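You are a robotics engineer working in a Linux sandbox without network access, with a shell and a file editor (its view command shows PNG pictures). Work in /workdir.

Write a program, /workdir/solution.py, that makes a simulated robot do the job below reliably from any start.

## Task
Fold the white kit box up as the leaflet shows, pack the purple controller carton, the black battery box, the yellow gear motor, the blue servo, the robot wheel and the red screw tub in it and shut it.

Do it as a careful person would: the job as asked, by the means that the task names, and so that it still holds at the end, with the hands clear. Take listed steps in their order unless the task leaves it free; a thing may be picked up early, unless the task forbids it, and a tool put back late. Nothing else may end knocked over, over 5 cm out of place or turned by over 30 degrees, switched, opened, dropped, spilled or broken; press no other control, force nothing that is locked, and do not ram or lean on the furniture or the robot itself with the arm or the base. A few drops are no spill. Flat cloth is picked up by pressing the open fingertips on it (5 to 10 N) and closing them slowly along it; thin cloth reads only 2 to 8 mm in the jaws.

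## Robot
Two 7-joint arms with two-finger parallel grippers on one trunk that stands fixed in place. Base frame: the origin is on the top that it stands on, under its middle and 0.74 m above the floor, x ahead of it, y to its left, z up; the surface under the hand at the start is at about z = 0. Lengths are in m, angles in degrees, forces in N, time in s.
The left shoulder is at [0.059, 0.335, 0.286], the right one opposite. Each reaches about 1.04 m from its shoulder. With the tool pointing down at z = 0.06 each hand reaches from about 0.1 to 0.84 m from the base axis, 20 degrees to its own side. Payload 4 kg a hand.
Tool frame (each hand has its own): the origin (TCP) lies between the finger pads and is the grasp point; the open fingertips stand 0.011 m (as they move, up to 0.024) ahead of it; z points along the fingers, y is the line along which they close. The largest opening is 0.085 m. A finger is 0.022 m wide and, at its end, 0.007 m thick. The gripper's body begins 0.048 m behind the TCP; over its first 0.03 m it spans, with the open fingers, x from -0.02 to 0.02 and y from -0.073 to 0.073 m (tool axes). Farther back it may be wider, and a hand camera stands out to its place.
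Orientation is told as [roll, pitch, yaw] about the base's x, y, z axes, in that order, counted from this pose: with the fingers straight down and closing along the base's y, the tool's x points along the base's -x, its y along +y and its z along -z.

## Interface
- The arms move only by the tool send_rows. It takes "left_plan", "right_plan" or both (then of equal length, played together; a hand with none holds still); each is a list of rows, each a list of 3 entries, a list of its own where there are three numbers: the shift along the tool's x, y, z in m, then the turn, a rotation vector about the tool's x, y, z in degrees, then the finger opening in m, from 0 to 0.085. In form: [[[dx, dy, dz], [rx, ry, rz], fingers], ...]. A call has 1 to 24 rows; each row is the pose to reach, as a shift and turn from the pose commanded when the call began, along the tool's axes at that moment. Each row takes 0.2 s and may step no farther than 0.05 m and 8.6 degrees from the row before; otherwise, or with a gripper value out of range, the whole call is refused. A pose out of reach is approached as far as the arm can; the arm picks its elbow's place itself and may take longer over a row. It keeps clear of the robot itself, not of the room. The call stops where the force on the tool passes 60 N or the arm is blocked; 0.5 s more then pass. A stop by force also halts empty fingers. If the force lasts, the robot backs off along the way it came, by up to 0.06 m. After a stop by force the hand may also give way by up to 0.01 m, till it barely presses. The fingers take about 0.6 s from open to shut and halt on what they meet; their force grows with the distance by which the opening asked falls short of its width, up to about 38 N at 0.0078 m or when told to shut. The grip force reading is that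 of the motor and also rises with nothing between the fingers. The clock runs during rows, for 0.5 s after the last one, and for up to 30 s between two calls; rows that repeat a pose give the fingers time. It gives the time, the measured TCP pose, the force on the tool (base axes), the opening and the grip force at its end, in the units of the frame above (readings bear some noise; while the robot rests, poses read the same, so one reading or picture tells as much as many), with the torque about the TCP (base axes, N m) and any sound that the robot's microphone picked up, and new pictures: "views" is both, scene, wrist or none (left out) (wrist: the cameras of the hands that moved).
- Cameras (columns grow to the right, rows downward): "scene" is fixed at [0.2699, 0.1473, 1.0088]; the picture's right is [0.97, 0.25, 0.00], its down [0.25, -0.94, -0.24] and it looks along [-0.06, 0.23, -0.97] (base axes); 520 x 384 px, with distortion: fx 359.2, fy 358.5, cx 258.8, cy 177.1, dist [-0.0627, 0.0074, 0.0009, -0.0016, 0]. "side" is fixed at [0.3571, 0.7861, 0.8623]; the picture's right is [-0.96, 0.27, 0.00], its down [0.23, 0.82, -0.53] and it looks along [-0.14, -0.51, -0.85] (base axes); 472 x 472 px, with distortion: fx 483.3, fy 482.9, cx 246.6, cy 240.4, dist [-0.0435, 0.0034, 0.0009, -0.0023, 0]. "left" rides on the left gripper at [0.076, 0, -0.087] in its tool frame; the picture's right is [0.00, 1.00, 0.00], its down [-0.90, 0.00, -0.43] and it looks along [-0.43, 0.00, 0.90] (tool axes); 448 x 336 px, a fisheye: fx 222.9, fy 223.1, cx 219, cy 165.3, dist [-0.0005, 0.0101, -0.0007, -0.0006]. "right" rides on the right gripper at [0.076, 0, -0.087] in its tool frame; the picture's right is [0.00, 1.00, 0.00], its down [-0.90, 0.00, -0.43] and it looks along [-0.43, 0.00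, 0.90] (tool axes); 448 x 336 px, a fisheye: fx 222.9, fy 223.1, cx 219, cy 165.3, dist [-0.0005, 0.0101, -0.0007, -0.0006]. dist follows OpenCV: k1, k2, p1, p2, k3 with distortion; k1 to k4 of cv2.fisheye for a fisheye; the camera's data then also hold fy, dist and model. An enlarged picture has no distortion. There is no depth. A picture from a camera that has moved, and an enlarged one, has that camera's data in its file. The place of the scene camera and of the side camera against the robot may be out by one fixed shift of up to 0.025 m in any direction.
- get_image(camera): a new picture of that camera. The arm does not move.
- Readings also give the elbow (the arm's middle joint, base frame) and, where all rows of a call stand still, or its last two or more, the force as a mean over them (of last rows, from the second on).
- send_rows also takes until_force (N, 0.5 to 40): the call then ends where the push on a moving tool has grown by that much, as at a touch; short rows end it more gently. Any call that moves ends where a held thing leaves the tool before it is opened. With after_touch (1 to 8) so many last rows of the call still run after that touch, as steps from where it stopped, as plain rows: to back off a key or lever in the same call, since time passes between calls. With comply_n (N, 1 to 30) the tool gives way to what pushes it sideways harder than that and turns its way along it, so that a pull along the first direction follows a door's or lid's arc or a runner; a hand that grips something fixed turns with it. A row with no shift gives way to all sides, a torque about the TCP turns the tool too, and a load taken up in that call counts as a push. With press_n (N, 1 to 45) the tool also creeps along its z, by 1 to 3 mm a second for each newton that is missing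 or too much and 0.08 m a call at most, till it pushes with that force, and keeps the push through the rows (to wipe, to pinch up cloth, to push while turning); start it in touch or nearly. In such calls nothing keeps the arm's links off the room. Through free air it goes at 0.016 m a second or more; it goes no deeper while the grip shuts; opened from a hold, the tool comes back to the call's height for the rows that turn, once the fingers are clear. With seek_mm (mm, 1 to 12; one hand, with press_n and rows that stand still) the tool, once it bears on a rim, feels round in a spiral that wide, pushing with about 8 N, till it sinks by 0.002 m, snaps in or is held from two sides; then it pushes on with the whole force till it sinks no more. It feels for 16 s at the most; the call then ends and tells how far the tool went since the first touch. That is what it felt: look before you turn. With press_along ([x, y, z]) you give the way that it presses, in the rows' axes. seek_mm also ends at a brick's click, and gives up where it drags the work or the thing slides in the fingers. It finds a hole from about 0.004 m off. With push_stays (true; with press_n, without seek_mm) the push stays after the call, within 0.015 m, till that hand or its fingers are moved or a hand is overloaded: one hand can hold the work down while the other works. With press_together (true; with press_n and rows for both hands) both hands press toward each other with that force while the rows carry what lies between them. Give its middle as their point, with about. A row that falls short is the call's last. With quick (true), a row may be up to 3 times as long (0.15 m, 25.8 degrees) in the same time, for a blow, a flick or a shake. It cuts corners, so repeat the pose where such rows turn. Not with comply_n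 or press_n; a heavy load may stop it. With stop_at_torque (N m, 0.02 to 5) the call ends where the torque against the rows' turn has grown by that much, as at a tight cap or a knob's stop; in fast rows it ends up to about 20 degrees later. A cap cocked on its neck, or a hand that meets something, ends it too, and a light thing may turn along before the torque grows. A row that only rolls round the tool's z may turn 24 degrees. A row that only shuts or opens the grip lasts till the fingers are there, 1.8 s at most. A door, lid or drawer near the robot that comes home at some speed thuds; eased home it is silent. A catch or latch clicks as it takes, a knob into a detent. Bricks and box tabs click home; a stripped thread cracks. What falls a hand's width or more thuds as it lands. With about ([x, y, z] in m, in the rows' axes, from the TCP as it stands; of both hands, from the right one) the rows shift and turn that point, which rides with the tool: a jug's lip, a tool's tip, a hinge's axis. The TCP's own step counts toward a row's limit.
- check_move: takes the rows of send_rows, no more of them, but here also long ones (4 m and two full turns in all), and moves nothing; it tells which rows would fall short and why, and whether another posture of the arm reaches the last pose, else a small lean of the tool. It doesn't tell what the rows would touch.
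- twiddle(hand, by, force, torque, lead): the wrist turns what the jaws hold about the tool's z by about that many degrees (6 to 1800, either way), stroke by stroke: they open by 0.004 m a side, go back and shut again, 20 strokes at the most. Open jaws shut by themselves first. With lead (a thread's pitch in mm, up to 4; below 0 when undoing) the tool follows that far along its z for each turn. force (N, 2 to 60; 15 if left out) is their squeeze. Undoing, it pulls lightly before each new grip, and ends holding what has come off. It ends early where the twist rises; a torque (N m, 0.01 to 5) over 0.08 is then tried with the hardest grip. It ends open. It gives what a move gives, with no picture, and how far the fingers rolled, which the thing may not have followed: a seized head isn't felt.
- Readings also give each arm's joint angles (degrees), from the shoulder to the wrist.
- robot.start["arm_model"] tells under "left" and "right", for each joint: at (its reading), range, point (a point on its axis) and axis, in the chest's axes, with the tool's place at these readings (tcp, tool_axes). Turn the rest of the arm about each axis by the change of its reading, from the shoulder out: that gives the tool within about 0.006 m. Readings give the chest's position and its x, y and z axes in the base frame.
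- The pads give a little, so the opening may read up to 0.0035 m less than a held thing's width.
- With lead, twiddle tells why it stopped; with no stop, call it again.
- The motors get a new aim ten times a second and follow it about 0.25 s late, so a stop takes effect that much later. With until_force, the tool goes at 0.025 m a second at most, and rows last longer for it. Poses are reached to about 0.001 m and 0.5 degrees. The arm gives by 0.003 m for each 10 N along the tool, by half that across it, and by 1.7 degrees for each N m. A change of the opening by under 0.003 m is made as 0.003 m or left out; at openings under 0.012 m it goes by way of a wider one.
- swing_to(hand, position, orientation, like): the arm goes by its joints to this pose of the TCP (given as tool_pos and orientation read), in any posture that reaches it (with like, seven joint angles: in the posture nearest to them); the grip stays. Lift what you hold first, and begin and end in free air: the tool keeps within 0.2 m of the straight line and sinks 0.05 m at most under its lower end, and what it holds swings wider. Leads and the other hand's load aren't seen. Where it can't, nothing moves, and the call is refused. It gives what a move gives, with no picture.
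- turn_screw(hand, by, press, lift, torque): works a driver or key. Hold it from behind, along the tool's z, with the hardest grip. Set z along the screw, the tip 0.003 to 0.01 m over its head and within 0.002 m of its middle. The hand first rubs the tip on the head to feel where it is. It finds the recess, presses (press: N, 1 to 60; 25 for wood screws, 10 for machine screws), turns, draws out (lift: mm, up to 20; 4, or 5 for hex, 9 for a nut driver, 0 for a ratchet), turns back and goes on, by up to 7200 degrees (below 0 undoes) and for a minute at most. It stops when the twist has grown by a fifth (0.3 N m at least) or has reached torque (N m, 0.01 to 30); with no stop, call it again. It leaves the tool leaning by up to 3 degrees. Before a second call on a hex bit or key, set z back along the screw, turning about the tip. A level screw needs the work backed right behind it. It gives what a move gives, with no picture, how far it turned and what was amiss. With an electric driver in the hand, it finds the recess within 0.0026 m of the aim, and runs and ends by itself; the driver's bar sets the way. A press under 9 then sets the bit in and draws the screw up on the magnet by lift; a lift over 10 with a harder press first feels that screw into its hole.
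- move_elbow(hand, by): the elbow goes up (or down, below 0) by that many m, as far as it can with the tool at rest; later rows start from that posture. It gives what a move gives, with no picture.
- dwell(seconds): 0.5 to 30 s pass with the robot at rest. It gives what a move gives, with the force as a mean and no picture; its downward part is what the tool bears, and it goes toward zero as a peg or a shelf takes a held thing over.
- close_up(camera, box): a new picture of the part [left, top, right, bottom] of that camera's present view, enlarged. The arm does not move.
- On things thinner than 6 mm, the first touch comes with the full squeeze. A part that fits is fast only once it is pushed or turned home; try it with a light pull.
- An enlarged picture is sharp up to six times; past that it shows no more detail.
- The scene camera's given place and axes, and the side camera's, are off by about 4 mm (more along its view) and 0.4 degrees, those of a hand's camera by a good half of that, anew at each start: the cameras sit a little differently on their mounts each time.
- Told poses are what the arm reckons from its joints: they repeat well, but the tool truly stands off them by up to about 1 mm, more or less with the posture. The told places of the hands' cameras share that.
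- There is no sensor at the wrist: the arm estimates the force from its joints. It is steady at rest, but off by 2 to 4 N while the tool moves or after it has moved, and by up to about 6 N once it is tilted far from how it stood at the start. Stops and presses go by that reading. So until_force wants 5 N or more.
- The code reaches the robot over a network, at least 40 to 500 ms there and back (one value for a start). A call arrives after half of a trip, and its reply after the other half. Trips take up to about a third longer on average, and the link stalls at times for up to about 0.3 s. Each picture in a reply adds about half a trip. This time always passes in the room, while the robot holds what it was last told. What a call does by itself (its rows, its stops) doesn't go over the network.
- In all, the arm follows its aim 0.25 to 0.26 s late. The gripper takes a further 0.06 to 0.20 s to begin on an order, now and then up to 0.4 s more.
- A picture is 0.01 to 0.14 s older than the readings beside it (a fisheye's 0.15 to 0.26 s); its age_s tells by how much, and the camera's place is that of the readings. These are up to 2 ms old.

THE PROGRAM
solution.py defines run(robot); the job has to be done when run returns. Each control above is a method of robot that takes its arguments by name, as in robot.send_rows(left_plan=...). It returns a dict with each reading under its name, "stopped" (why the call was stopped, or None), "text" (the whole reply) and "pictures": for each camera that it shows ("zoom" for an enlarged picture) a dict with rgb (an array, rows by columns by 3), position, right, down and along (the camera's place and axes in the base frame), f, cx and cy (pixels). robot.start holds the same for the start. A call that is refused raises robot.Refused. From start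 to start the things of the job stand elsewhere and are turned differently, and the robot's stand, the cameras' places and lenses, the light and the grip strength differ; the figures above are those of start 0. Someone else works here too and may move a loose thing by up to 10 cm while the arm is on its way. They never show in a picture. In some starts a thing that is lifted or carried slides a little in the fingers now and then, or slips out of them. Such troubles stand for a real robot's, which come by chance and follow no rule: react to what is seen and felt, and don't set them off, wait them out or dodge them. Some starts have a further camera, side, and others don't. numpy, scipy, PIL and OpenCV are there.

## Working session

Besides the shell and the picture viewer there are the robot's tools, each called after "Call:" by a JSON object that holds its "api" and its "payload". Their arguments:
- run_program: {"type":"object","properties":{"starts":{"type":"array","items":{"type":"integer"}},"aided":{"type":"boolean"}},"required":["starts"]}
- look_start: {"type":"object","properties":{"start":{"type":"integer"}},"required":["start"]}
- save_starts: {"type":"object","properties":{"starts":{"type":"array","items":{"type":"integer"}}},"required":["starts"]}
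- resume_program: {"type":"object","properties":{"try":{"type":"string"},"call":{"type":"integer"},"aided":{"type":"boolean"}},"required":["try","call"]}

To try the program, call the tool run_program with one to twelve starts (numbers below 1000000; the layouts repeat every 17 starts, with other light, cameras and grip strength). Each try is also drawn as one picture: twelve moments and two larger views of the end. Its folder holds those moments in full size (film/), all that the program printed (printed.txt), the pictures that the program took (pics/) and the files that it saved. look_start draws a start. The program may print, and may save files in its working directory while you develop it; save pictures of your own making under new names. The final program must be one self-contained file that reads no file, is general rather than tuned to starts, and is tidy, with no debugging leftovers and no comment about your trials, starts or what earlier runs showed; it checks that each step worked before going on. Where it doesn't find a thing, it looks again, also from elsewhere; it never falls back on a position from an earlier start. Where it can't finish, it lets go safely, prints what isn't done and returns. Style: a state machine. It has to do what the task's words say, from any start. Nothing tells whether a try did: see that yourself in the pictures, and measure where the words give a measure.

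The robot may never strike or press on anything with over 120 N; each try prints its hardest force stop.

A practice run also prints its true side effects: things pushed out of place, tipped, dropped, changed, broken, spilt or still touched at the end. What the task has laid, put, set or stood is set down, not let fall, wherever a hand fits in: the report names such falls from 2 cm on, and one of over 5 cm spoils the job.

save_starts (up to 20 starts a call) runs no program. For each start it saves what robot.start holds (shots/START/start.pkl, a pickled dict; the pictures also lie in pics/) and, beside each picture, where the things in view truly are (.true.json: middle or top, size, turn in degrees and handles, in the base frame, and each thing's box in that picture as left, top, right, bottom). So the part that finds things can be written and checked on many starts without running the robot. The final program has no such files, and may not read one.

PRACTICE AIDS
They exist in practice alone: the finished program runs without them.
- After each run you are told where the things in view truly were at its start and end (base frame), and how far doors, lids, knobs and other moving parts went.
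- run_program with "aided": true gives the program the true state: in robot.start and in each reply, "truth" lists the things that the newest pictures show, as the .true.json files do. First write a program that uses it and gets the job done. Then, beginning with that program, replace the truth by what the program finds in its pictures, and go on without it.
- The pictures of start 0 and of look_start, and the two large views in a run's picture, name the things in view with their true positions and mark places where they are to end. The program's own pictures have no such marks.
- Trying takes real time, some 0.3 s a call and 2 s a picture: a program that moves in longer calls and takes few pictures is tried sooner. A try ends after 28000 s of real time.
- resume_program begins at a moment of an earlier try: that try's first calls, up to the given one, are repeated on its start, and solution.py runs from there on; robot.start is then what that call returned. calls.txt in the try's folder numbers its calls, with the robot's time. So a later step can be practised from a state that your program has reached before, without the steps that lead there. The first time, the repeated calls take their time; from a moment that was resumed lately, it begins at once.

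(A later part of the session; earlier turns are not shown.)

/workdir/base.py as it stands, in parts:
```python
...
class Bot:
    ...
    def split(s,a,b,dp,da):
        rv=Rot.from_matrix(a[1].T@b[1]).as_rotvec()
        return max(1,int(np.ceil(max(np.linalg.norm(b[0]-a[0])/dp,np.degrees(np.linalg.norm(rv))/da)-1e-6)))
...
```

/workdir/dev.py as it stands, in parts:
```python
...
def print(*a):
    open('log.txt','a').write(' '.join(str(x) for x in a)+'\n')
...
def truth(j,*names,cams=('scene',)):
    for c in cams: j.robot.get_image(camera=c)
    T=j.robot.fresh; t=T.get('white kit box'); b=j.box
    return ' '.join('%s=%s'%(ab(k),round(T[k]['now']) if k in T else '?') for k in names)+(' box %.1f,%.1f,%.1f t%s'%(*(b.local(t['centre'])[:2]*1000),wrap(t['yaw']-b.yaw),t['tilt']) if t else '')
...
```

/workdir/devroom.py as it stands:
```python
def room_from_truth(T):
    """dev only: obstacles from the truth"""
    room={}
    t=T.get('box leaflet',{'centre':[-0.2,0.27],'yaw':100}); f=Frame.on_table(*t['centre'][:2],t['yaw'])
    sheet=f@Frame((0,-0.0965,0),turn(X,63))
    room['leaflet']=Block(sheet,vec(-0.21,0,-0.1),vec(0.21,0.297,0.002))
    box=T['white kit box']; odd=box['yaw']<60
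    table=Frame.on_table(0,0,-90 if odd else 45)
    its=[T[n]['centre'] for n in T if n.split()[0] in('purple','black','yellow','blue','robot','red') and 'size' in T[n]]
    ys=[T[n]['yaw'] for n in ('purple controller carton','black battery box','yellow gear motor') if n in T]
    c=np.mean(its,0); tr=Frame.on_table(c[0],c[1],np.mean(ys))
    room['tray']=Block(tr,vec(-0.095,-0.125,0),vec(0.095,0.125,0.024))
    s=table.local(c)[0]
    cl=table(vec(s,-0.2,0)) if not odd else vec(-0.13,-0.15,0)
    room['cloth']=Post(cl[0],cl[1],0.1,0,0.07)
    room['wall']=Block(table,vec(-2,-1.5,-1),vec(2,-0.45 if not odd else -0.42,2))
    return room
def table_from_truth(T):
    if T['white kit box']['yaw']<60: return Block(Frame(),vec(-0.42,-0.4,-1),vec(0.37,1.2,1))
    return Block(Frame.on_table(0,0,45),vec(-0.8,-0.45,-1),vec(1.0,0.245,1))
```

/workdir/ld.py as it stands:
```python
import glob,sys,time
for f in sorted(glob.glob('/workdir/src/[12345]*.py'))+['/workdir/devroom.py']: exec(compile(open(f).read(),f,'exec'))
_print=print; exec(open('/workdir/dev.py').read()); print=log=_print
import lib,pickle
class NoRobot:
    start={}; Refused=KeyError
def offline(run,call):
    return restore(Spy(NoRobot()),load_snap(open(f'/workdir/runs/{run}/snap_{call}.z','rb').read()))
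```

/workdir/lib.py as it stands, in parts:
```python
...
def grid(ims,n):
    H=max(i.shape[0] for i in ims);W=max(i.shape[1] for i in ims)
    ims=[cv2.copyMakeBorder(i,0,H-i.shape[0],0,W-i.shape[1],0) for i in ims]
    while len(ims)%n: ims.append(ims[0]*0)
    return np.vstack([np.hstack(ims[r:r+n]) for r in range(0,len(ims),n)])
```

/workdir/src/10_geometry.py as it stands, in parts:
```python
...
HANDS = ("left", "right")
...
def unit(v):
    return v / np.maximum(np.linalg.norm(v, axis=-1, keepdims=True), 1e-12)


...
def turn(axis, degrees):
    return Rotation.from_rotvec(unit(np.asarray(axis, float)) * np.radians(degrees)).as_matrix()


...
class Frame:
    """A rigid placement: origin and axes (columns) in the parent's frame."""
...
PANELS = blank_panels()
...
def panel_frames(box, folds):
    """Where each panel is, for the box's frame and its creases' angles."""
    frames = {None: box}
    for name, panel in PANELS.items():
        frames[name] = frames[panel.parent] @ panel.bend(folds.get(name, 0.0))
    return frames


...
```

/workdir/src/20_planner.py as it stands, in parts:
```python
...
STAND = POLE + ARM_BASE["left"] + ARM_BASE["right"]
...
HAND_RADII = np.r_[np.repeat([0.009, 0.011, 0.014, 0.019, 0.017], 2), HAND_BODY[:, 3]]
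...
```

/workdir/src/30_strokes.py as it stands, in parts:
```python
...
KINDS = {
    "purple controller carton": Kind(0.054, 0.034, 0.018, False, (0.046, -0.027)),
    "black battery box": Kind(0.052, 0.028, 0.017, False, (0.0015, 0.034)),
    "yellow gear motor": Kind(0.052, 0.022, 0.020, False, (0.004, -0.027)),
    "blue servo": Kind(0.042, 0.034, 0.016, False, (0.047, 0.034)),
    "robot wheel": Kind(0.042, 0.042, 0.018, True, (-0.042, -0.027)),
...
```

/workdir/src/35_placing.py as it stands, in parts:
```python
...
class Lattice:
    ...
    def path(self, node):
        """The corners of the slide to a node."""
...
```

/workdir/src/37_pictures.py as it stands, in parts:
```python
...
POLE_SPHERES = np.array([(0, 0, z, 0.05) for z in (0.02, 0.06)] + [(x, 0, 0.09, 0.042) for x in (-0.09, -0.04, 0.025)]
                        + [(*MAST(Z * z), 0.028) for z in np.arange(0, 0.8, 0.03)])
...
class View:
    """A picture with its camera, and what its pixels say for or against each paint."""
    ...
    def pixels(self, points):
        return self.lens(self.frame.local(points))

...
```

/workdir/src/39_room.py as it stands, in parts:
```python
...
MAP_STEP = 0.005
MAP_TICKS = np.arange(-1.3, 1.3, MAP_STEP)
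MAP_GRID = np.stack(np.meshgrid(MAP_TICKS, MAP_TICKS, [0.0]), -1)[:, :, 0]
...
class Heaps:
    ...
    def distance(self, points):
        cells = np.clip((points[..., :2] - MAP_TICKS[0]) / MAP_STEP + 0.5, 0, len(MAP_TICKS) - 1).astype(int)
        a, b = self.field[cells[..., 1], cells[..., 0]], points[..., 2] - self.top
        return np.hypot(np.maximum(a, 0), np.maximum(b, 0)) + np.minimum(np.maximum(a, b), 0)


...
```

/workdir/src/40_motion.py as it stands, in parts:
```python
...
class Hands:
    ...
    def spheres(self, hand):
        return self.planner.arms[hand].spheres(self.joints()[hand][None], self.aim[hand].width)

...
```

```bash
cd /workdir && ./F.sh 042 | cut -c1-260 | awk 'p!=$0{print} {p=$0}' | grep -v -E "^ slide:@[0-9]+ $|move None" | head -120
```

```text
# runs/042_start17 survey:@0 slide:@32 ls@49 slide:@66 slide:@77 rs@86 rfe@102 lfe@120 slide:@137 lbe@148 rbe@166 slide:@188 slide:@200 slide:@210 fw@223 
  front wall: no free way for the arms
 recover:@223 fw@226 
  front wall: no free way for the arms
 recover:@226 fw@229 
  front wall: no free way for the arms
 recover:@229 fw@232 
  front wall: no free way for the arms
 recover:@232 fw@235 
  front wall: no free way for the arms
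 recover:@235 fw@238 
  front wall: no free way for the arms
 recover:@238 fw@241 
  front wall: no free way for the arms
 recover:@241 fw@244 
  front wall: no free way for the arms
 recover:@244 fw@247 
  front wall: no free way for the arms
 recover:@247 fw@250 
  front wall: no free way for the arms
 recover:@250 fw@253 
  front wall: no free way for the arms
 recover:@253 fw@256 
  front wall: no free way for the arms
 recover:@256 fw@259 
  front wall: no free way for the arms
 recover:@259 fw@262 
  front wall: no free way for the arms
 give_up:@262 
  Not done: front wall, inner wall, left wing, right wing, tuck flap, purple controller carton, black battery box, yellow gear motor, blue servo, robot wheel, red screw tub, back wall, lid
  END t=437
# runs/042_start22 survey:@0 slide:@33 
 give_up:@33 
  Not done: left side, right side, left front ear, right front ear, left back ear, right back ear, front wall, inner wall, left wing, right wing, tuck flap, purple controller carton, black battery box, 
  END t=40
# runs/042_start24 survey:@0 ls@32 slide:@49 rs@59 rfe@75 lfe@92 lbe@109 slide:@127 rbe@140 fw@157 iw@173 
  !!-> FAILED fw=50/? wt=50/? iw=48/? pinch 0.0141 moved 0,0  votes [-8709     0 -2502 -8458]
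 iw@189 
  ?leriscsi seen box 227,192,-11 d2.4 err 19.6,-7.0,4.0 TILT 29 fw=48/29 wt=30/-3 iw=11/122 bw=1/20 lfe=92/86
  riscsi lost box 227,192,-11 d2.5 err 37.2,49.9,-7.0 TILT 54 fw=48/10 wt=30/-2 iw=11/111 bw=1/21 ld=-2/6 lfe=92/86
  lescsi lost box 227,192,-11 d2.5 err 31.0,59.8,-6.0 TILT 59 fw=48/7 wt=30/-3 iw=11/108 lfe=92/86 rs=88/-23 rfe=95/53
  riscsi lost box 227,192,-11 d2.6 err -97.9,209.3,112.0 TILT 56 fw=48/28 wt=30/-1 iw=11/111 bw=1/91 ls=84/50 rs=88/8
  !!-> FAILED fw=48/? wt=30/? iw=11/? pinch 0.0141 moved 246,-108 bw:0>90 ls:85>49 rs:88>7 votes [     0  -6350  -9579 -14975]
  ?lescsi seen box 230,24,-141 d1.7 err -10.4,6.0,-15.7 bw=2/48 ls=78/51
  ?risc seen box 225,25,-128 d2.2 err -5.4,3.6,-2.1 fw=46/24 wt=30/7 iw=12/71 bw=2/48 ls=78/51
  ?riscsi seen box 212,23,-127 d1.5 err 3.4,-5.0,-1.6 wt=30/7 iw=12/71 lfe=87/93 rfe=96/90
 iw@250 
  ?lerisc seen box 213,23,-127 d1.3 err 2.3,-4.6,-1.7 wt=31/7 iw=12/71 bw=2/48
  ?leriscsi seen box 203,40,-118 d2.3 err -21.1,-13.2,-1.7 fw=45/21 wt=51/13 iw=48/88 bw=2/39 ld=-1/8
  ?lescsi seen box 196,21,-117 d1.3 err -1.0,-10.5,-0.5 bw=2/39 ld=-1/8 ls=79/51
  !!-> FAILED fw=38/? wt=58/? iw=44/? pinch 0.0141 moved 7,4 bw:30>38 ld:17>8 votes [-5712     0 -3221 -8846]
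 iw@273 
  ?lerisc seen box 197,21,-117 d1.0 err -1.8,-9.3,-0.4 wt=62/13 iw=41/88 bw=2/39 ld=-1/8
  ?le seen box 196,21,-117 d1.3 err -2.4,-8.5,-0.1 wt=61/13 iw=42/88 bw=2/35 ld=-1/12 ls=78/51
  ?leriscsi seen box 200,18,-115 d1.4 err -2.8,-4.3,0.2 wt=50/13 iw=55/90 bw=2/38 ld=-2/8
  !!-> FAILED fw=25/? wt=50/? iw=55/? pinch 0.0137 moved 0,1  votes [-5403     0 -1518 -4397]
 iw@290 
  ?lerisc seen box 199,17,-116 d1.0 err -1.7,-4.9,-0.4 wt=53/13 iw=52/90 bw=2/38 ld=-1/8
  ?le seen box 198,18,-116 d1.3 err -4.2,-2.8,-1.2 wt=54/13 iw=51/90 bw=2/32 ld=-1/14
  !!-> FAILED fw=19/? wt=46/? iw=59/? pinch 0.0144 moved 3,2  votes [-4576     0 -1914 -5597]
 give_up:@307 
  Not done: inner wall, left wing, right wing, tuck flap, purple controller carton, black battery box, yellow gear motor, blue servo, robot wheel, red screw tub, back wall, lid
  END t=607
# runs/042_start26 survey:@0 slide:@33 slide:@52 
  ?risc seen box 163,208,143 d0.8 err 0.0,-3.8,-0.2
 ls@67 
  left side: a pose is out of reach
 recover:@72 ls@75 slide:@92 rs@101 lfe@122 slide:@139 
 give_up:@139 
  Not done: right front ear, left back ear, right back ear, front wall, inner wall, left wing, right wing, tuck flap, purple controller carton, black battery box, yellow gear motor, blue servo, robot wh
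  END t=207
# runs/042_start27 survey:@0 rs@31 slide:@49 ls@58 lfe@75 rfe@92 rbe@110 slide:@127 lbe@136 fw@153 iw@170 tf@185 slide:@211 rw@221 lw@237 seek:@254 
  ?item motor right False [0.191, -0.172, 0.014]
  ?item motor scene False [0.191, -0.172, 0.014]
  ?item motor left False [0.191, -0.172, 0.014]
  ?item motor scene False [0.191, -0.172, 0.014]
  ?item motor right True err -290.2,102.2,38
 +pcc@269 
  ?item carton left True err 0.1,11.6,-1
 +bbb@282 +bs@295 +rw@307 slide:@319 +rst@328 slide:@340 
 give_up:@340 
  Not done: yellow gear motor, back wall, lid
  END t=623
# runs/042_start29 survey:@0 slide:@35 rs@54 slide:@75 
 slide:@75 ls@89 
  !!-> FAILED ls=1/? lfe=-1/? lbe=0/? pinch 0.0 moved 1,0  votes [    0 -3393 -5171 -6249 -6076 -8499 -6988]
 ls@108 lbe@124 rbe@142 rfe@160 slide:@177 lfe@187 fw@205 
  !!-> FAILED fw=26/? wt=39/? iw=19/? pinch 0.0 moved 3,1  votes [-11217 -11377 -10713  -4689      0]
 fw@222 iw@237 
  sound click, click
 rw@253 tf@269 
  tuck flap: no free way for the arms
 recover:@269 tf@272 
  tuck flap: no free way for the arms
 recover:@272 tf@275 
  tuck flap: no free way for the arms
 recover:@275 tf@278 
  tuck flap: no free way for the arms
 recover:@278 tf@281 slide:@300 lw@310 seek:@331 
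  ?item box left False [0.344, 0.313, 0.013]
 slide:@339 slide:@349 +bbb@359 +bs@376 
  ?item servo left False [-0.217, 0.041, 0.01]
 seek:@392 
  ?item servo left False [-0.217, 0.041, 0.01]
  ?item servo scene False [-0.217, 0.041, 0.01]
  ?item servo left False [-0.217, 0.041, 0.01]
  ?item servo scene False [-0.217, 0.041, 0.01]
  ?item servo left False [-0.217, 0.041, 0.01]
  ?item servo scene False [-0.217, 0.041, 0.01]
  ?item servo right False [-0.217, 0.041, 0.01]
  ?item servo scene False [-0.217, 0.041, 0.01]
  ?item servo left False [-0.217, 0.041, 0.01]
  ?item servo scene False [-0.217, 0.041, 0.01]
 seek:@423 
  ?item servo left False [-0.217, 0.041, 0.01]
  ?item servo scene False [-0.217, 0.041, 0.01]
  ?item servo right False [-0.217, 0.041, 0.01]
  ?item servo scene False [-0.217, 0.041, 0.01]
  ?item servo left False [-0.217, 0.041, 0.01]
  ?item servo scene False [-0.217, 0.041, 0.01]
```

```bash
cd /workdir && cat >> ld.py <<'E'
def plot(j,boxes=(),title='',arms=True,things=None,table=None):
    g=MAP_GRID+Z*0.003; im=np.full(g.shape,255,np.uint8); im[(table or j.eyes.table).distance(g)<0]=(170,210,170)
    for n,o in list((things or j.planner.things).items())+[('s',s) for s in STAND]: im[o.distance(g)<0]={'heaps':(0,0,255),'tray':(90,90,90),'s':(0,0,0)}.get(n,(200,150,100))
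    px=lambda p:np.int32((np.asarray(p)[...,:2]-MAP_TICKS[0])/MAP_STEP+.5)
    for k,(b,f) in enumerate(boxes or [(j.box,j.folds)]):
        fr=panel_frames(b,f)
        for n,p in PANELS.items(): cv2.polylines(im,[px(fr[n](p.outline))],True,[(120,0,120),(0,120,200),(0,140,0),(200,0,0)][k%4],1)
    if arms:
        for h in HANDS:
            s=j.hands.spheres(h)[0]; pts=px(np.array([j.planner.arms[h].shoulder,s[len(HAND_RADII)+5],s[16],s[0]])); cv2.polylines(im,[pts],False,(0,0,160),2)
    im=im[::-1][70:430,90:450].copy(); cv2.putText(im,title,(3,14),0,0.5,(0,0,0),1); return im
E
cat > p1.py <<'E'
exec(open('/workdir/ld.py').read())
import os; ims=[]
for a in sys.argv[1:]:
    run,c=a.split(':'); j=offline(run,c); ims.append(plot(j,title=a))
cv2.imwrite('v/a.png',lib.grid(ims,4))
E
for s in 17 22 24 26 27 29; do ls runs/042_start$s/snap_* | sed 's/.*snap_//; s/.z//' | sort -n | tr '\n' ' '; echo; done
python3 p1.py 042_start17:32 042_start17:223 042_start22:33 042_start24:32 042_start26:33 042_start26:139 042_start27:31 042_start27:340 042_start29:35 042_start29:75 042_start29:269 042_start29:359
```

```text
32 49 66 77 86 102 120 137 148 166 188 200 210 223 226 229 232 235 238 241 244 247 250 253 256 259 262 
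33 
32 49 59 75 92 109 127 140 157 173 189 220 240 250 273 290 307 
33 52 67 75 92 101 122 139 
31 49 58 75 92 110 127 136 153 170 185 211 221 237 254 269 282 295 307 319 328 340 
35 54 75 89 108 124 142 160 177 187 205 222 237 253 269 272 275 278 281 300 310 331 339 349 359 376 392 423 448 481 
```

View /workdir/v/a.png

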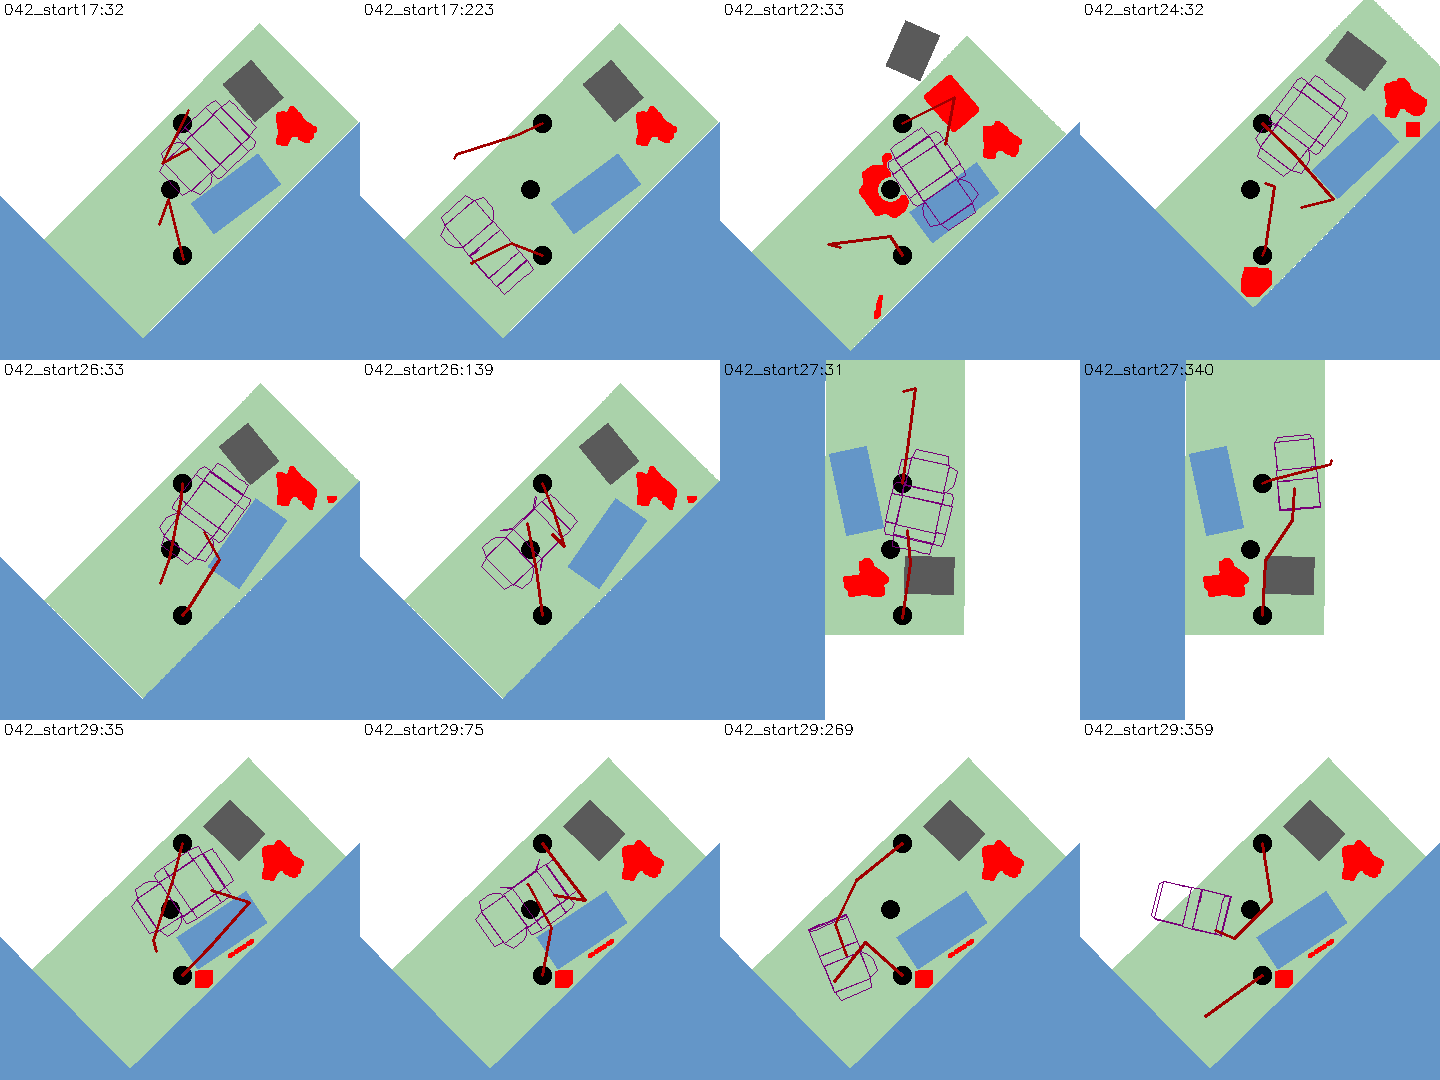

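```bash
cd /workdir && head -9 runs/042_start22/log.txt | cut -c1-150; python3 - <<'P'
import cv2,numpy as np,glob,os
from lib import grid
fs=sorted(glob.glob('runs/042_start22/pics/*.png'))
print([os.path.basename(f) for f in fs])
ims=[]
for f in fs[:12]:
    im=cv2.resize(cv2.imread(f),(400,300)); cv2.putText(im,os.path.basename(f)[:-4],(3,14),0,0.5,(0,0,255),1); ims.append(im)
cv2.imwrite('v/a.png',grid(ims,4))
P
cat runs/042_start22/pics/$(ls runs/042_start22/pics | grep json | head -1) | head -c 700
```

```text
SURVEY None t=0 call=0 
     lescsi seen box 179,104,-145 d2.7 err -31.3,28.0,88.4 
     riscsi seen box 179,104,-145 d2.5 err -31.4,28.2,88.3 
     lescsi seen box 179,102,-146 d1.6 err -30.6,29.7,87.9 
     riscsi seen box 180,102,-146 d1.4 err -31.0,29.9,88.0 
SLIDE left side t=40 call=33 
     move None
SLIDE left side t=40 call=33 
     move None
['000_left.png', '000_right.png', '000_scene.png', '000_side.png', '001_scene.png', '002_side.png', '003_left.png', '004_right.png', '009_left.png', '010_scene.png', '011_side.png', '016_right.png', '017_scene.png', '018_side.png', '021_left.png', '022_scene.png', '023_side.png', '027_right.png', '028_scene.png', '029_side.png', '035_right.png', '036_scene.png', '037_side.png']
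{"position": [0.3652, 0.4595, 0.3206], "right": [0.0005, 1.0, -0.0001], "down": [0.9032, -0.0005, 0.429], "along": [0.429, -0.0004, -0.9032], "f": 222.9, "cx": 219.0, "cy": 165.3, "fy": 223.1, "dist": [-0.0005, 0.0101, -0.0007, -0.0006], "model": "fisheye", "age_s": 0.228}
```

View /workdir/v/a.png

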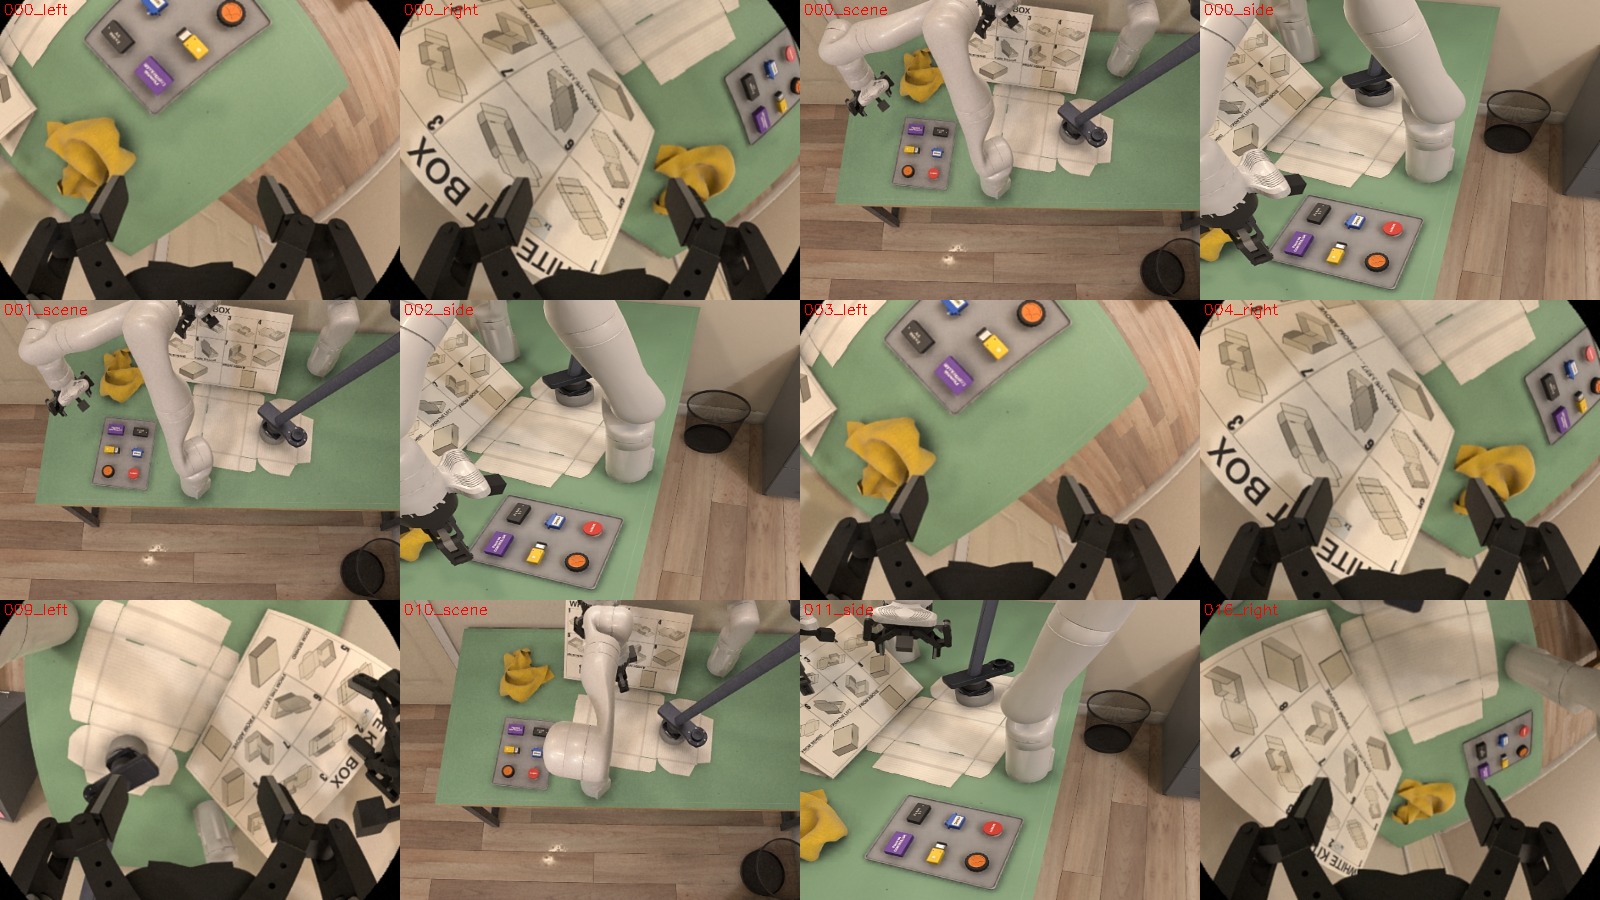

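Call:
{"api": "save_starts", "payload": {"starts": [17,18,19,20,21,22,23,24,25,26,27,28,29,30,31,32,33,34,35,36]}}

```text
shots/17: start.pkl, pics/000_scene.true.json, pics/000_right.true.json, pics/000_left.true.json, pics/000_side.true.json
shots/18: start.pkl, pics/000_scene.true.json, pics/000_right.true.json, pics/000_left.true.json, pics/000_side.true.json
shots/19: start.pkl, pics/000_scene.true.json, pics/000_right.true.json, pics/000_left.true.json, pics/000_side.true.json
shots/20: start.pkl, pics/000_scene.true.json, pics/000_right.true.json, pics/000_left.true.json, pics/000_side.true.json
shots/21: start.pkl, pics/000_scene.true.json, pics/000_right.true.json, pics/000_left.true.json, pics/000_side.true.json
shots/22: start.pkl, pics/000_scene.true.json, pics/000_right.true.json, pics/000_left.true.json, pics/000_side.true.json
shots/23: start.pkl, pics/000_scene.true.json, pics/000_right.true.json, pics/000_left.true.json, pics/000_side.true.json
shots/24: start.pkl, pics/000_scene.true.json, pics/000_right.true.json, pics/000_left.true.json, pics/000_side.true.json
shots/25: start.pkl, pics/000_scene.true.json, pics/000_right.true.json, pics/000_left.true.json, pics/000_side.true.json
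shots/26: start.pkl, pics/000_scene.true.json, pics/000_right.true.json, pics/000_left.true.json, pics/000_side.true.json
shots/27: start.pkl, pics/000_scene.true.json, pics/000_right.true.json, pics/000_left.true.json, pics/000_side.true.json
shots/28: start.pkl, pics/000_scene.true.json, pics/000_right.true.json, pics/000_left.true.json, pics/000_side.true.json
shots/29: start.pkl, pics/000_scene.true.json, pics/000_right.true.json, pics/000_left.true.json, pics/000_side.true.json
shots/30: start.pkl, pics/000_scene.true.json, pics/000_right.true.json, pics/000_left.true.json, pics/000_side.true.json
shots/31: start.pkl, pics/000_scene.true.json, pics/000_right.true.json, pics/000_left.true.json, pics/000_side.true.json
shots/32: start.pkl, pics/000_scene.true.json, pics/000_right.true.json, pics/000_left.true.json, pics/000_side.true.json
shots/33: start.pkl, pics/000_scene.true.json, pics/000_right.true.json, pics/000_left.true.json, pics/000_side.true.json
shots/34: start.pkl, pics/000_scene.true.json, pics/000_right.true.json, pics/000_left.true.json, pics/000_side.true.json
shots/35: start.pkl, pics/000_scene.true.json, pics/000_right.true.json, pics/000_left.true.json, pics/000_side.true.json
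shots/36: start.pkl, pics/000_scene.true.json, pics/000_right.true.json, pics/000_left.true.json, pics/000_side.true.json
```

Call:
{"api": "save_starts", "payload": {"starts": [37,38,39,40,41,42,43,44,45,46,47,48,49,50,56,61,63,73,78,80]}}

```text
shots/37: start.pkl, pics/000_scene.true.json, pics/000_right.true.json, pics/000_left.true.json, pics/000_side.true.json
shots/38: start.pkl, pics/000_scene.true.json, pics/000_right.true.json, pics/000_left.true.json, pics/000_side.true.json
shots/39: start.pkl, pics/000_scene.true.json, pics/000_right.true.json, pics/000_left.true.json, pics/000_side.true.json
shots/40: start.pkl, pics/000_scene.true.json, pics/000_right.true.json, pics/000_left.true.json, pics/000_side.true.json
shots/41: start.pkl, pics/000_scene.true.json, pics/000_right.true.json, pics/000_left.true.json, pics/000_side.true.json
shots/42: start.pkl, pics/000_scene.true.json, pics/000_right.true.json, pics/000_left.true.json, pics/000_side.true.json
shots/43: start.pkl, pics/000_scene.true.json, pics/000_right.true.json, pics/000_left.true.json, pics/000_side.true.json
shots/44: start.pkl, pics/000_scene.true.json, pics/000_right.true.json, pics/000_left.true.json, pics/000_side.true.json
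shots/45: start.pkl, pics/000_scene.true.json, pics/000_right.true.json, pics/000_left.true.json, pics/000_side.true.json
shots/46: start.pkl, pics/000_scene.true.json, pics/000_right.true.json, pics/000_left.true.json, pics/000_side.true.json
shots/47: start.pkl, pics/000_scene.true.json, pics/000_right.true.json, pics/000_left.true.json, pics/000_side.true.json
shots/48: start.pkl, pics/000_scene.true.json, pics/000_right.true.json, pics/000_left.true.json, pics/000_side.true.json
shots/49: start.pkl, pics/000_scene.true.json, pics/000_right.true.json, pics/000_left.true.json, pics/000_side.true.json
shots/50: start.pkl, pics/000_scene.true.json, pics/000_right.true.json, pics/000_left.true.json, pics/000_side.true.json
shots/56: start.pkl, pics/000_scene.true.json, pics/000_right.true.json, pics/000_left.true.json, pics/000_side.true.json
shots/61: start.pkl, pics/000_scene.true.json, pics/000_right.true.json, pics/000_left.true.json, pics/000_side.true.json
shots/63: start.pkl, pics/000_scene.true.json, pics/000_right.true.json, pics/000_left.true.json, pics/000_side.true.json
shots/73: start.pkl, pics/000_scene.true.json, pics/000_right.true.json, pics/000_left.true.json, pics/000_side.true.json
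shots/78: start.pkl, pics/000_scene.true.json, pics/000_right.true.json, pics/000_left.true.json, pics/000_side.true.json
shots/80: start.pkl, pics/000_scene.true.json, pics/000_right.true.json, pics/000_left.true.json, pics/000_side.true.json
```

```bash
cd /workdir && (SIDE=1 python3 v4.py $(seq 17 36) > o1.txt 2>&1 & python3 v4.py $(seq 37 50) 56 61 63 73 78 80 > o2.txt 2>&1; wait); cat o1.txt o2.txt | cut -c1-170
```

```text
17 True tray 0,-3,0 | leaf 2,-3,-1 | box 1,-2,0 | 0,-3,1 1,-2,1 - 0,-1,6 0,-2,0 1,-2,0 [4.7 1.7]
18 True tray -1,-3,0 | leaf 1,-3,0 | box 0,-3,1 | -1,-3,1 -1,-2,2 0,-4,1 -3,-4,-3 1,-3,0 -1,-2,0 [3.9 1.5]
19 True tray [0.5372 0.6245] | leaf 4,0,0 | box 3,2,0 | 4,1,0 3,0,1 4,0,0 3,0,1 3,1,0 3,1,0 [5.  1.6]
20 True tray -1,-4,0 | leaf -1,-3,1 | box -2,-2,0 | 0,-3,-2 -2,-3,0 -2,-4,4 - -2,-5,0 -1,-3,0 [4.1 1.5]
21 True tray [0.5361 0.6286] | leaf 3,-4,0 | box 1,-3,0 | 1,-3,-1 0,-5,2 14,9,7 0,-1,-1 2,-6,0 1,-6,0 [4.7 1.8]
22 True tray -195,268,-62 | leaf 1,-3,0 | box 41,-5,88 | - - - - - - [5.5 1.4]
23 True tray -1,1,-1 | leaf 1,1,0 | box 0,1,0 | -1,0,1 -1,0,2 -2,0,0 -3,5,2 0,-1,0 0,1,0 [4.1 1.9]
24 True tray 0,-2,1 | leaf -1,-4,0 | box 0,0,0 | -1,-1,-2 - 12,15,0 -2,3,-12 -1,-3,0 0,-1,0 [4.5 1.4]
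25 True tray 0,-1,0 | leaf 9,-10,-178 | box 1,-2,0 | 0,-2,-1 1,-1,2 0,-2,-3 - -1,-2,0 0,-2,0 [4.  1.4]
26 True tray 0,1,0 | leaf 1,1,-1 | box 1,2,0 | 2,2,-1 2,0,-1 1,3,-3 1,1,7 2,-1,0 2,2,0 [7.4 1.9]
27 True tray 1,-3,0 | leaf [-0.1689  0.2895] | box 3,-5,0 | 3,-7,0 - 3,-5,-6 - 2,-2,0 2,-3,0 [3.7 1.6]
28 True tray -3,-2,0 | leaf -1,1,0 | box -2,0,0 | -2,-2,-1 -2,0,1 11,9,4 -1,-2,-5 -2,-3,0 -1,-1,0 [5.  1.9]
29 True tray 0,-2,0 | leaf 0,-2,0 | box 1,-2,0 | 0,-1,0 1,-3,1 1,-2,3 -3,3,5 0,-3,0 1,-1,0 [6.8 2.5]
30 True tray 258,247,-14 | leaf 0,-3,1 | box 1,-3,0 | - - - - - - [5.5 2.4]
31 True tray 0,0,0 | leaf 1,-1,0 | box 0,0,0 | 0,-1,1 -1,0,2 -1,-1,-3 0,0,1 1,-3,0 1,-1,0 [6.8 2.2]
32 True tray [0.5381 0.6405] | leaf 2,0,0 | box 1,-2,0 | 0,0,1 0,-2,0 -1,-1,3 0,0,10 -1,-2,0 -1,-3,0 [6.1 1.4]
33 True tray -2,-3,0 | leaf 0,-3,1 | box -1,-3,1 | -1,-3,1 -2,-3,-2 -1,-4,1 0,-2,4 -2,-4,0 -2,-4,0 [3.7 1.5]
34 True tray -2,-1,0 | leaf 0,0,-1 | box 1,1,0 | 1,1,1 2,0,1 12,12,-2 1,2,0 0,-1,0 0,0,0 [7.4 2.5]
35 True tray -3,0,0 | leaf -1,-3,0 | box -1,0,1 | -2,-1,-2 -2,-1,-3 -1,-2,2 -3,1,-3 -2,-1,0 -2,-1,0 [4.6 1.6]
36 True tray 320,229,7 | leaf 2,-3,0 | box 2,-2,1 | - - - - - - [4.8 1.5]
37 True tray 1,-2,0 | leaf 1,-2,0 | box 1,-1,0 | 1,0,0 1,-2,-2 -2,-1,3 1,-1,-5 -3,-4,0 0,-2,0 [4.8 1.3]
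38 True tray 0,-2,0 | leaf 3,-2,0 | box 1,-2,0 | 3,0,-4 1,-3,2 14,9,0 1,0,3 3,-3,0 0,-2,0 [4.  1.9]
39 True tray [0.3025 0.4266] | leaf -4,-2,0 | box -5,0,0 | -2,1,-1 -5,-2,-1 -3,0,-2 -4,-1,5 -3,0,0 -4,0,0 [6.4 2.1]
40 True tray 1,-2,0 | leaf 3,-3,-1 | box 2,-3,0 | 1,-4,2 1,-3,5 13,12,5 1,-1,5 -1,-1,0 2,-2,0 [4.5 1.9]
41 True tray [0.5273 0.6429] | leaf -1,-2,-1 | box 0,1,0 | 0,1,5 -2,0,2 -1,0,3 - 0,-2,0 0,0,0 [4.9 1.7]
42 True tray -2,1,0 | leaf 1,2,0 | box 0,1,0 | 0,4,3 -1,2,-1 -1,2,4 - -2,1,0 -3,2,0 [4.6 1.3]
43 True tray -1,0,0 | leaf 1,-1,-1 | box 0,0,0 | 0,-1,-2 0,-1,2 0,0,4 0,1,6 -2,0,0 0,0,0 [3.3 1.3]
44 True tray -4,-3,0 | leaf [-0.17    0.2933] | box -1,-4,0 | -1,-4,3 - -9,-23,-45 -1,-5,-7 -1,-1,0 -1,-3,0 [3.  1.5]
45 True tray -3,-3,0 | leaf -2,-2,0 | box -2,-1,0 | -2,0,2 -3,-2,1 13,11,3 - -3,-4,0 -2,-1,0 [5.6 1. ]
46 True tray -5,1,1 | leaf -4,-2,0 | box -1,1,0 | -3,-1,-2 -3,0,6 - - -2,-2,0 -1,1,0 [5.  1.7]
47 True tray -2,0,0 | leaf -2,-1,0 | box -1,-2,0 | -1,-2,1 -1,-3,-1 -1,-2,2 -2,-1,0 0,-3,0 -1,-2,0 [3.9 1.1]
48 True tray 1,-2,-1 | leaf 2,-1,0 | box 1,-1,0 | 3,1,0 1,-1,0 14,12,18 - 0,-2,0 2,-1,0 [4.7 1.3]
49 True tray [0.5354 0.6336] | leaf 1,-2,-1 | box -1,-2,0 | -2,-4,3 -4,-4,2 0,-5,16 - -7,-9,0 -3,-6,0 [4.  1.2]
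50 True tray -1,-1,0 | leaf 1,0,0 | box 0,0,1 | -1,0,-2 0,-1,2 14,10,2 0,0,1 1,-2,0 0,-1,0 [3.1 1.3]
56 True tray 0,-1,0 | leaf -1,-4,0 | box 0,-1,0 | 1,-1,0 2,-2,0 1,-1,1 0,-2,14 -1,-1,0 1,-2,0 [5.4 1.8]
61 True tray [ 0.1932 -0.1265] | leaf [-0.1724  0.2954] | box 4,2,0 | 5,1,1 3,3,-5 1,3,12 - 2,-1,0 2,1,0 [4.7 1.6]
63 True tray -1,0,0 | leaf 0,-2,0 | box 0,1,0 | 0,-1,3 0,-1,1 0,-2,3 - 0,-1,0 0,-1,0 [5.5 2. ]
73 True tray 0,-2,1 | leaf -10,13,-6 | box 1,0,0 | 1,0,4 0,-1,3 0,0,0 -3,1,6 2,-2,0 0,0,0 [4.2 1.6]
78 True tray 1,1,0 | leaf [-0.1684  0.2924] | box 3,0,0 | 2,-1,0 4,-1,0 4,-17,21 - 5,0,0 2,0,0 [4.  1.8]
80 True tray -4,-2,-1 | leaf -3,-2,0 | box -1,0,0 | -3,-1,4 -2,-2,1 -4,-2,0 - -3,0,0 -3,-2,0 [5.7 2.1]
```

```bash
cd /workdir && python3 - <<'P'
exec(open('/workdir/ld.py').read())
import json,os
rows=[]
for run in ('041_start3','041_start2','042_start27','042_start29'):
    i=int(run.split('start')[1]); T=lib.truth(i); cand=[]
    for f in sorted(glob.glob(f'runs/{run}/pics/*t.json')):
        p=json.load(open(f)); cand.append((f,p))
    # first close view of the tray
    tr=np.array(T['blue servo']['centre'])
    near=[(f,p) for f,p in cand if np.linalg.norm(np.array(p['position'])-tr)<0.3 and unit(tr-p['position'])@p['along']>0.8]
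    f,p=near[0]; p['rgb']=cv2.imread(f[:-4]+'png')[...,::-1]; v=View('left',p,np.full(3,1/210),POLE_SPHERES)
    row=[]
    for n in KINDS:
        t=T[n]; fr=Frame(t['centre'],turn(Z,t['yaw'])); tk=np.linspace(-.045,.045,250)
        g=fr(np.stack(np.meshgrid(tk,-tk,[t['size'][2]/2]),-1)[:,:,0]); im=cv2.remap(np.ascontiguousarray(p['rgb'][...,::-1]),v.pixels(g).astype(np.float32),None,cv2.INTER_CUBIC)
        a,b=(np.array(t['size'][:2])/2/.09*250).astype(int); cv2.rectangle(im,(125-a,125-b),(125+a,125+b),(0,255,0),1); row.append(im)
    rows.append(np.hstack(row)); print(f,[T[n]['size'] for n in KINDS])
cv2.imwrite('v/a.png',np.vstack(rows))
P
```

```text
runs/041_start3/pics/172_left.json [[0.054, 0.034, 0.018], [0.052, 0.028, 0.017], [0.052, 0.022, 0.02], [0.042, 0.034, 0.016], [0.042, 0.042, 0.018], [0.037, 0.036, 0.019]]
runs/041_start2/pics/282_left.json [[0.054, 0.034, 0.018], [0.052, 0.028, 0.017], [0.052, 0.022, 0.02], [0.042, 0.034, 0.016], [0.042, 0.042, 0.018], [0.037, 0.036, 0.019]]
runs/042_start27/pics/281_right.json [[0.054, 0.034, 0.018], [0.052, 0.028, 0.017], [0.052, 0.022, 0.02], [0.042, 0.034, 0.016], [0.042, 0.042, 0.018], [0.037, 0.036, 0.019]]
runs/042_start29/pics/363_left.json [[0.054, 0.034, 0.018], [0.052, 0.028, 0.017], [0.052, 0.022, 0.02], [0.042, 0.034, 0.016], [0.042, 0.042, 0.018], [0.037, 0.036, 0.019]]
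```

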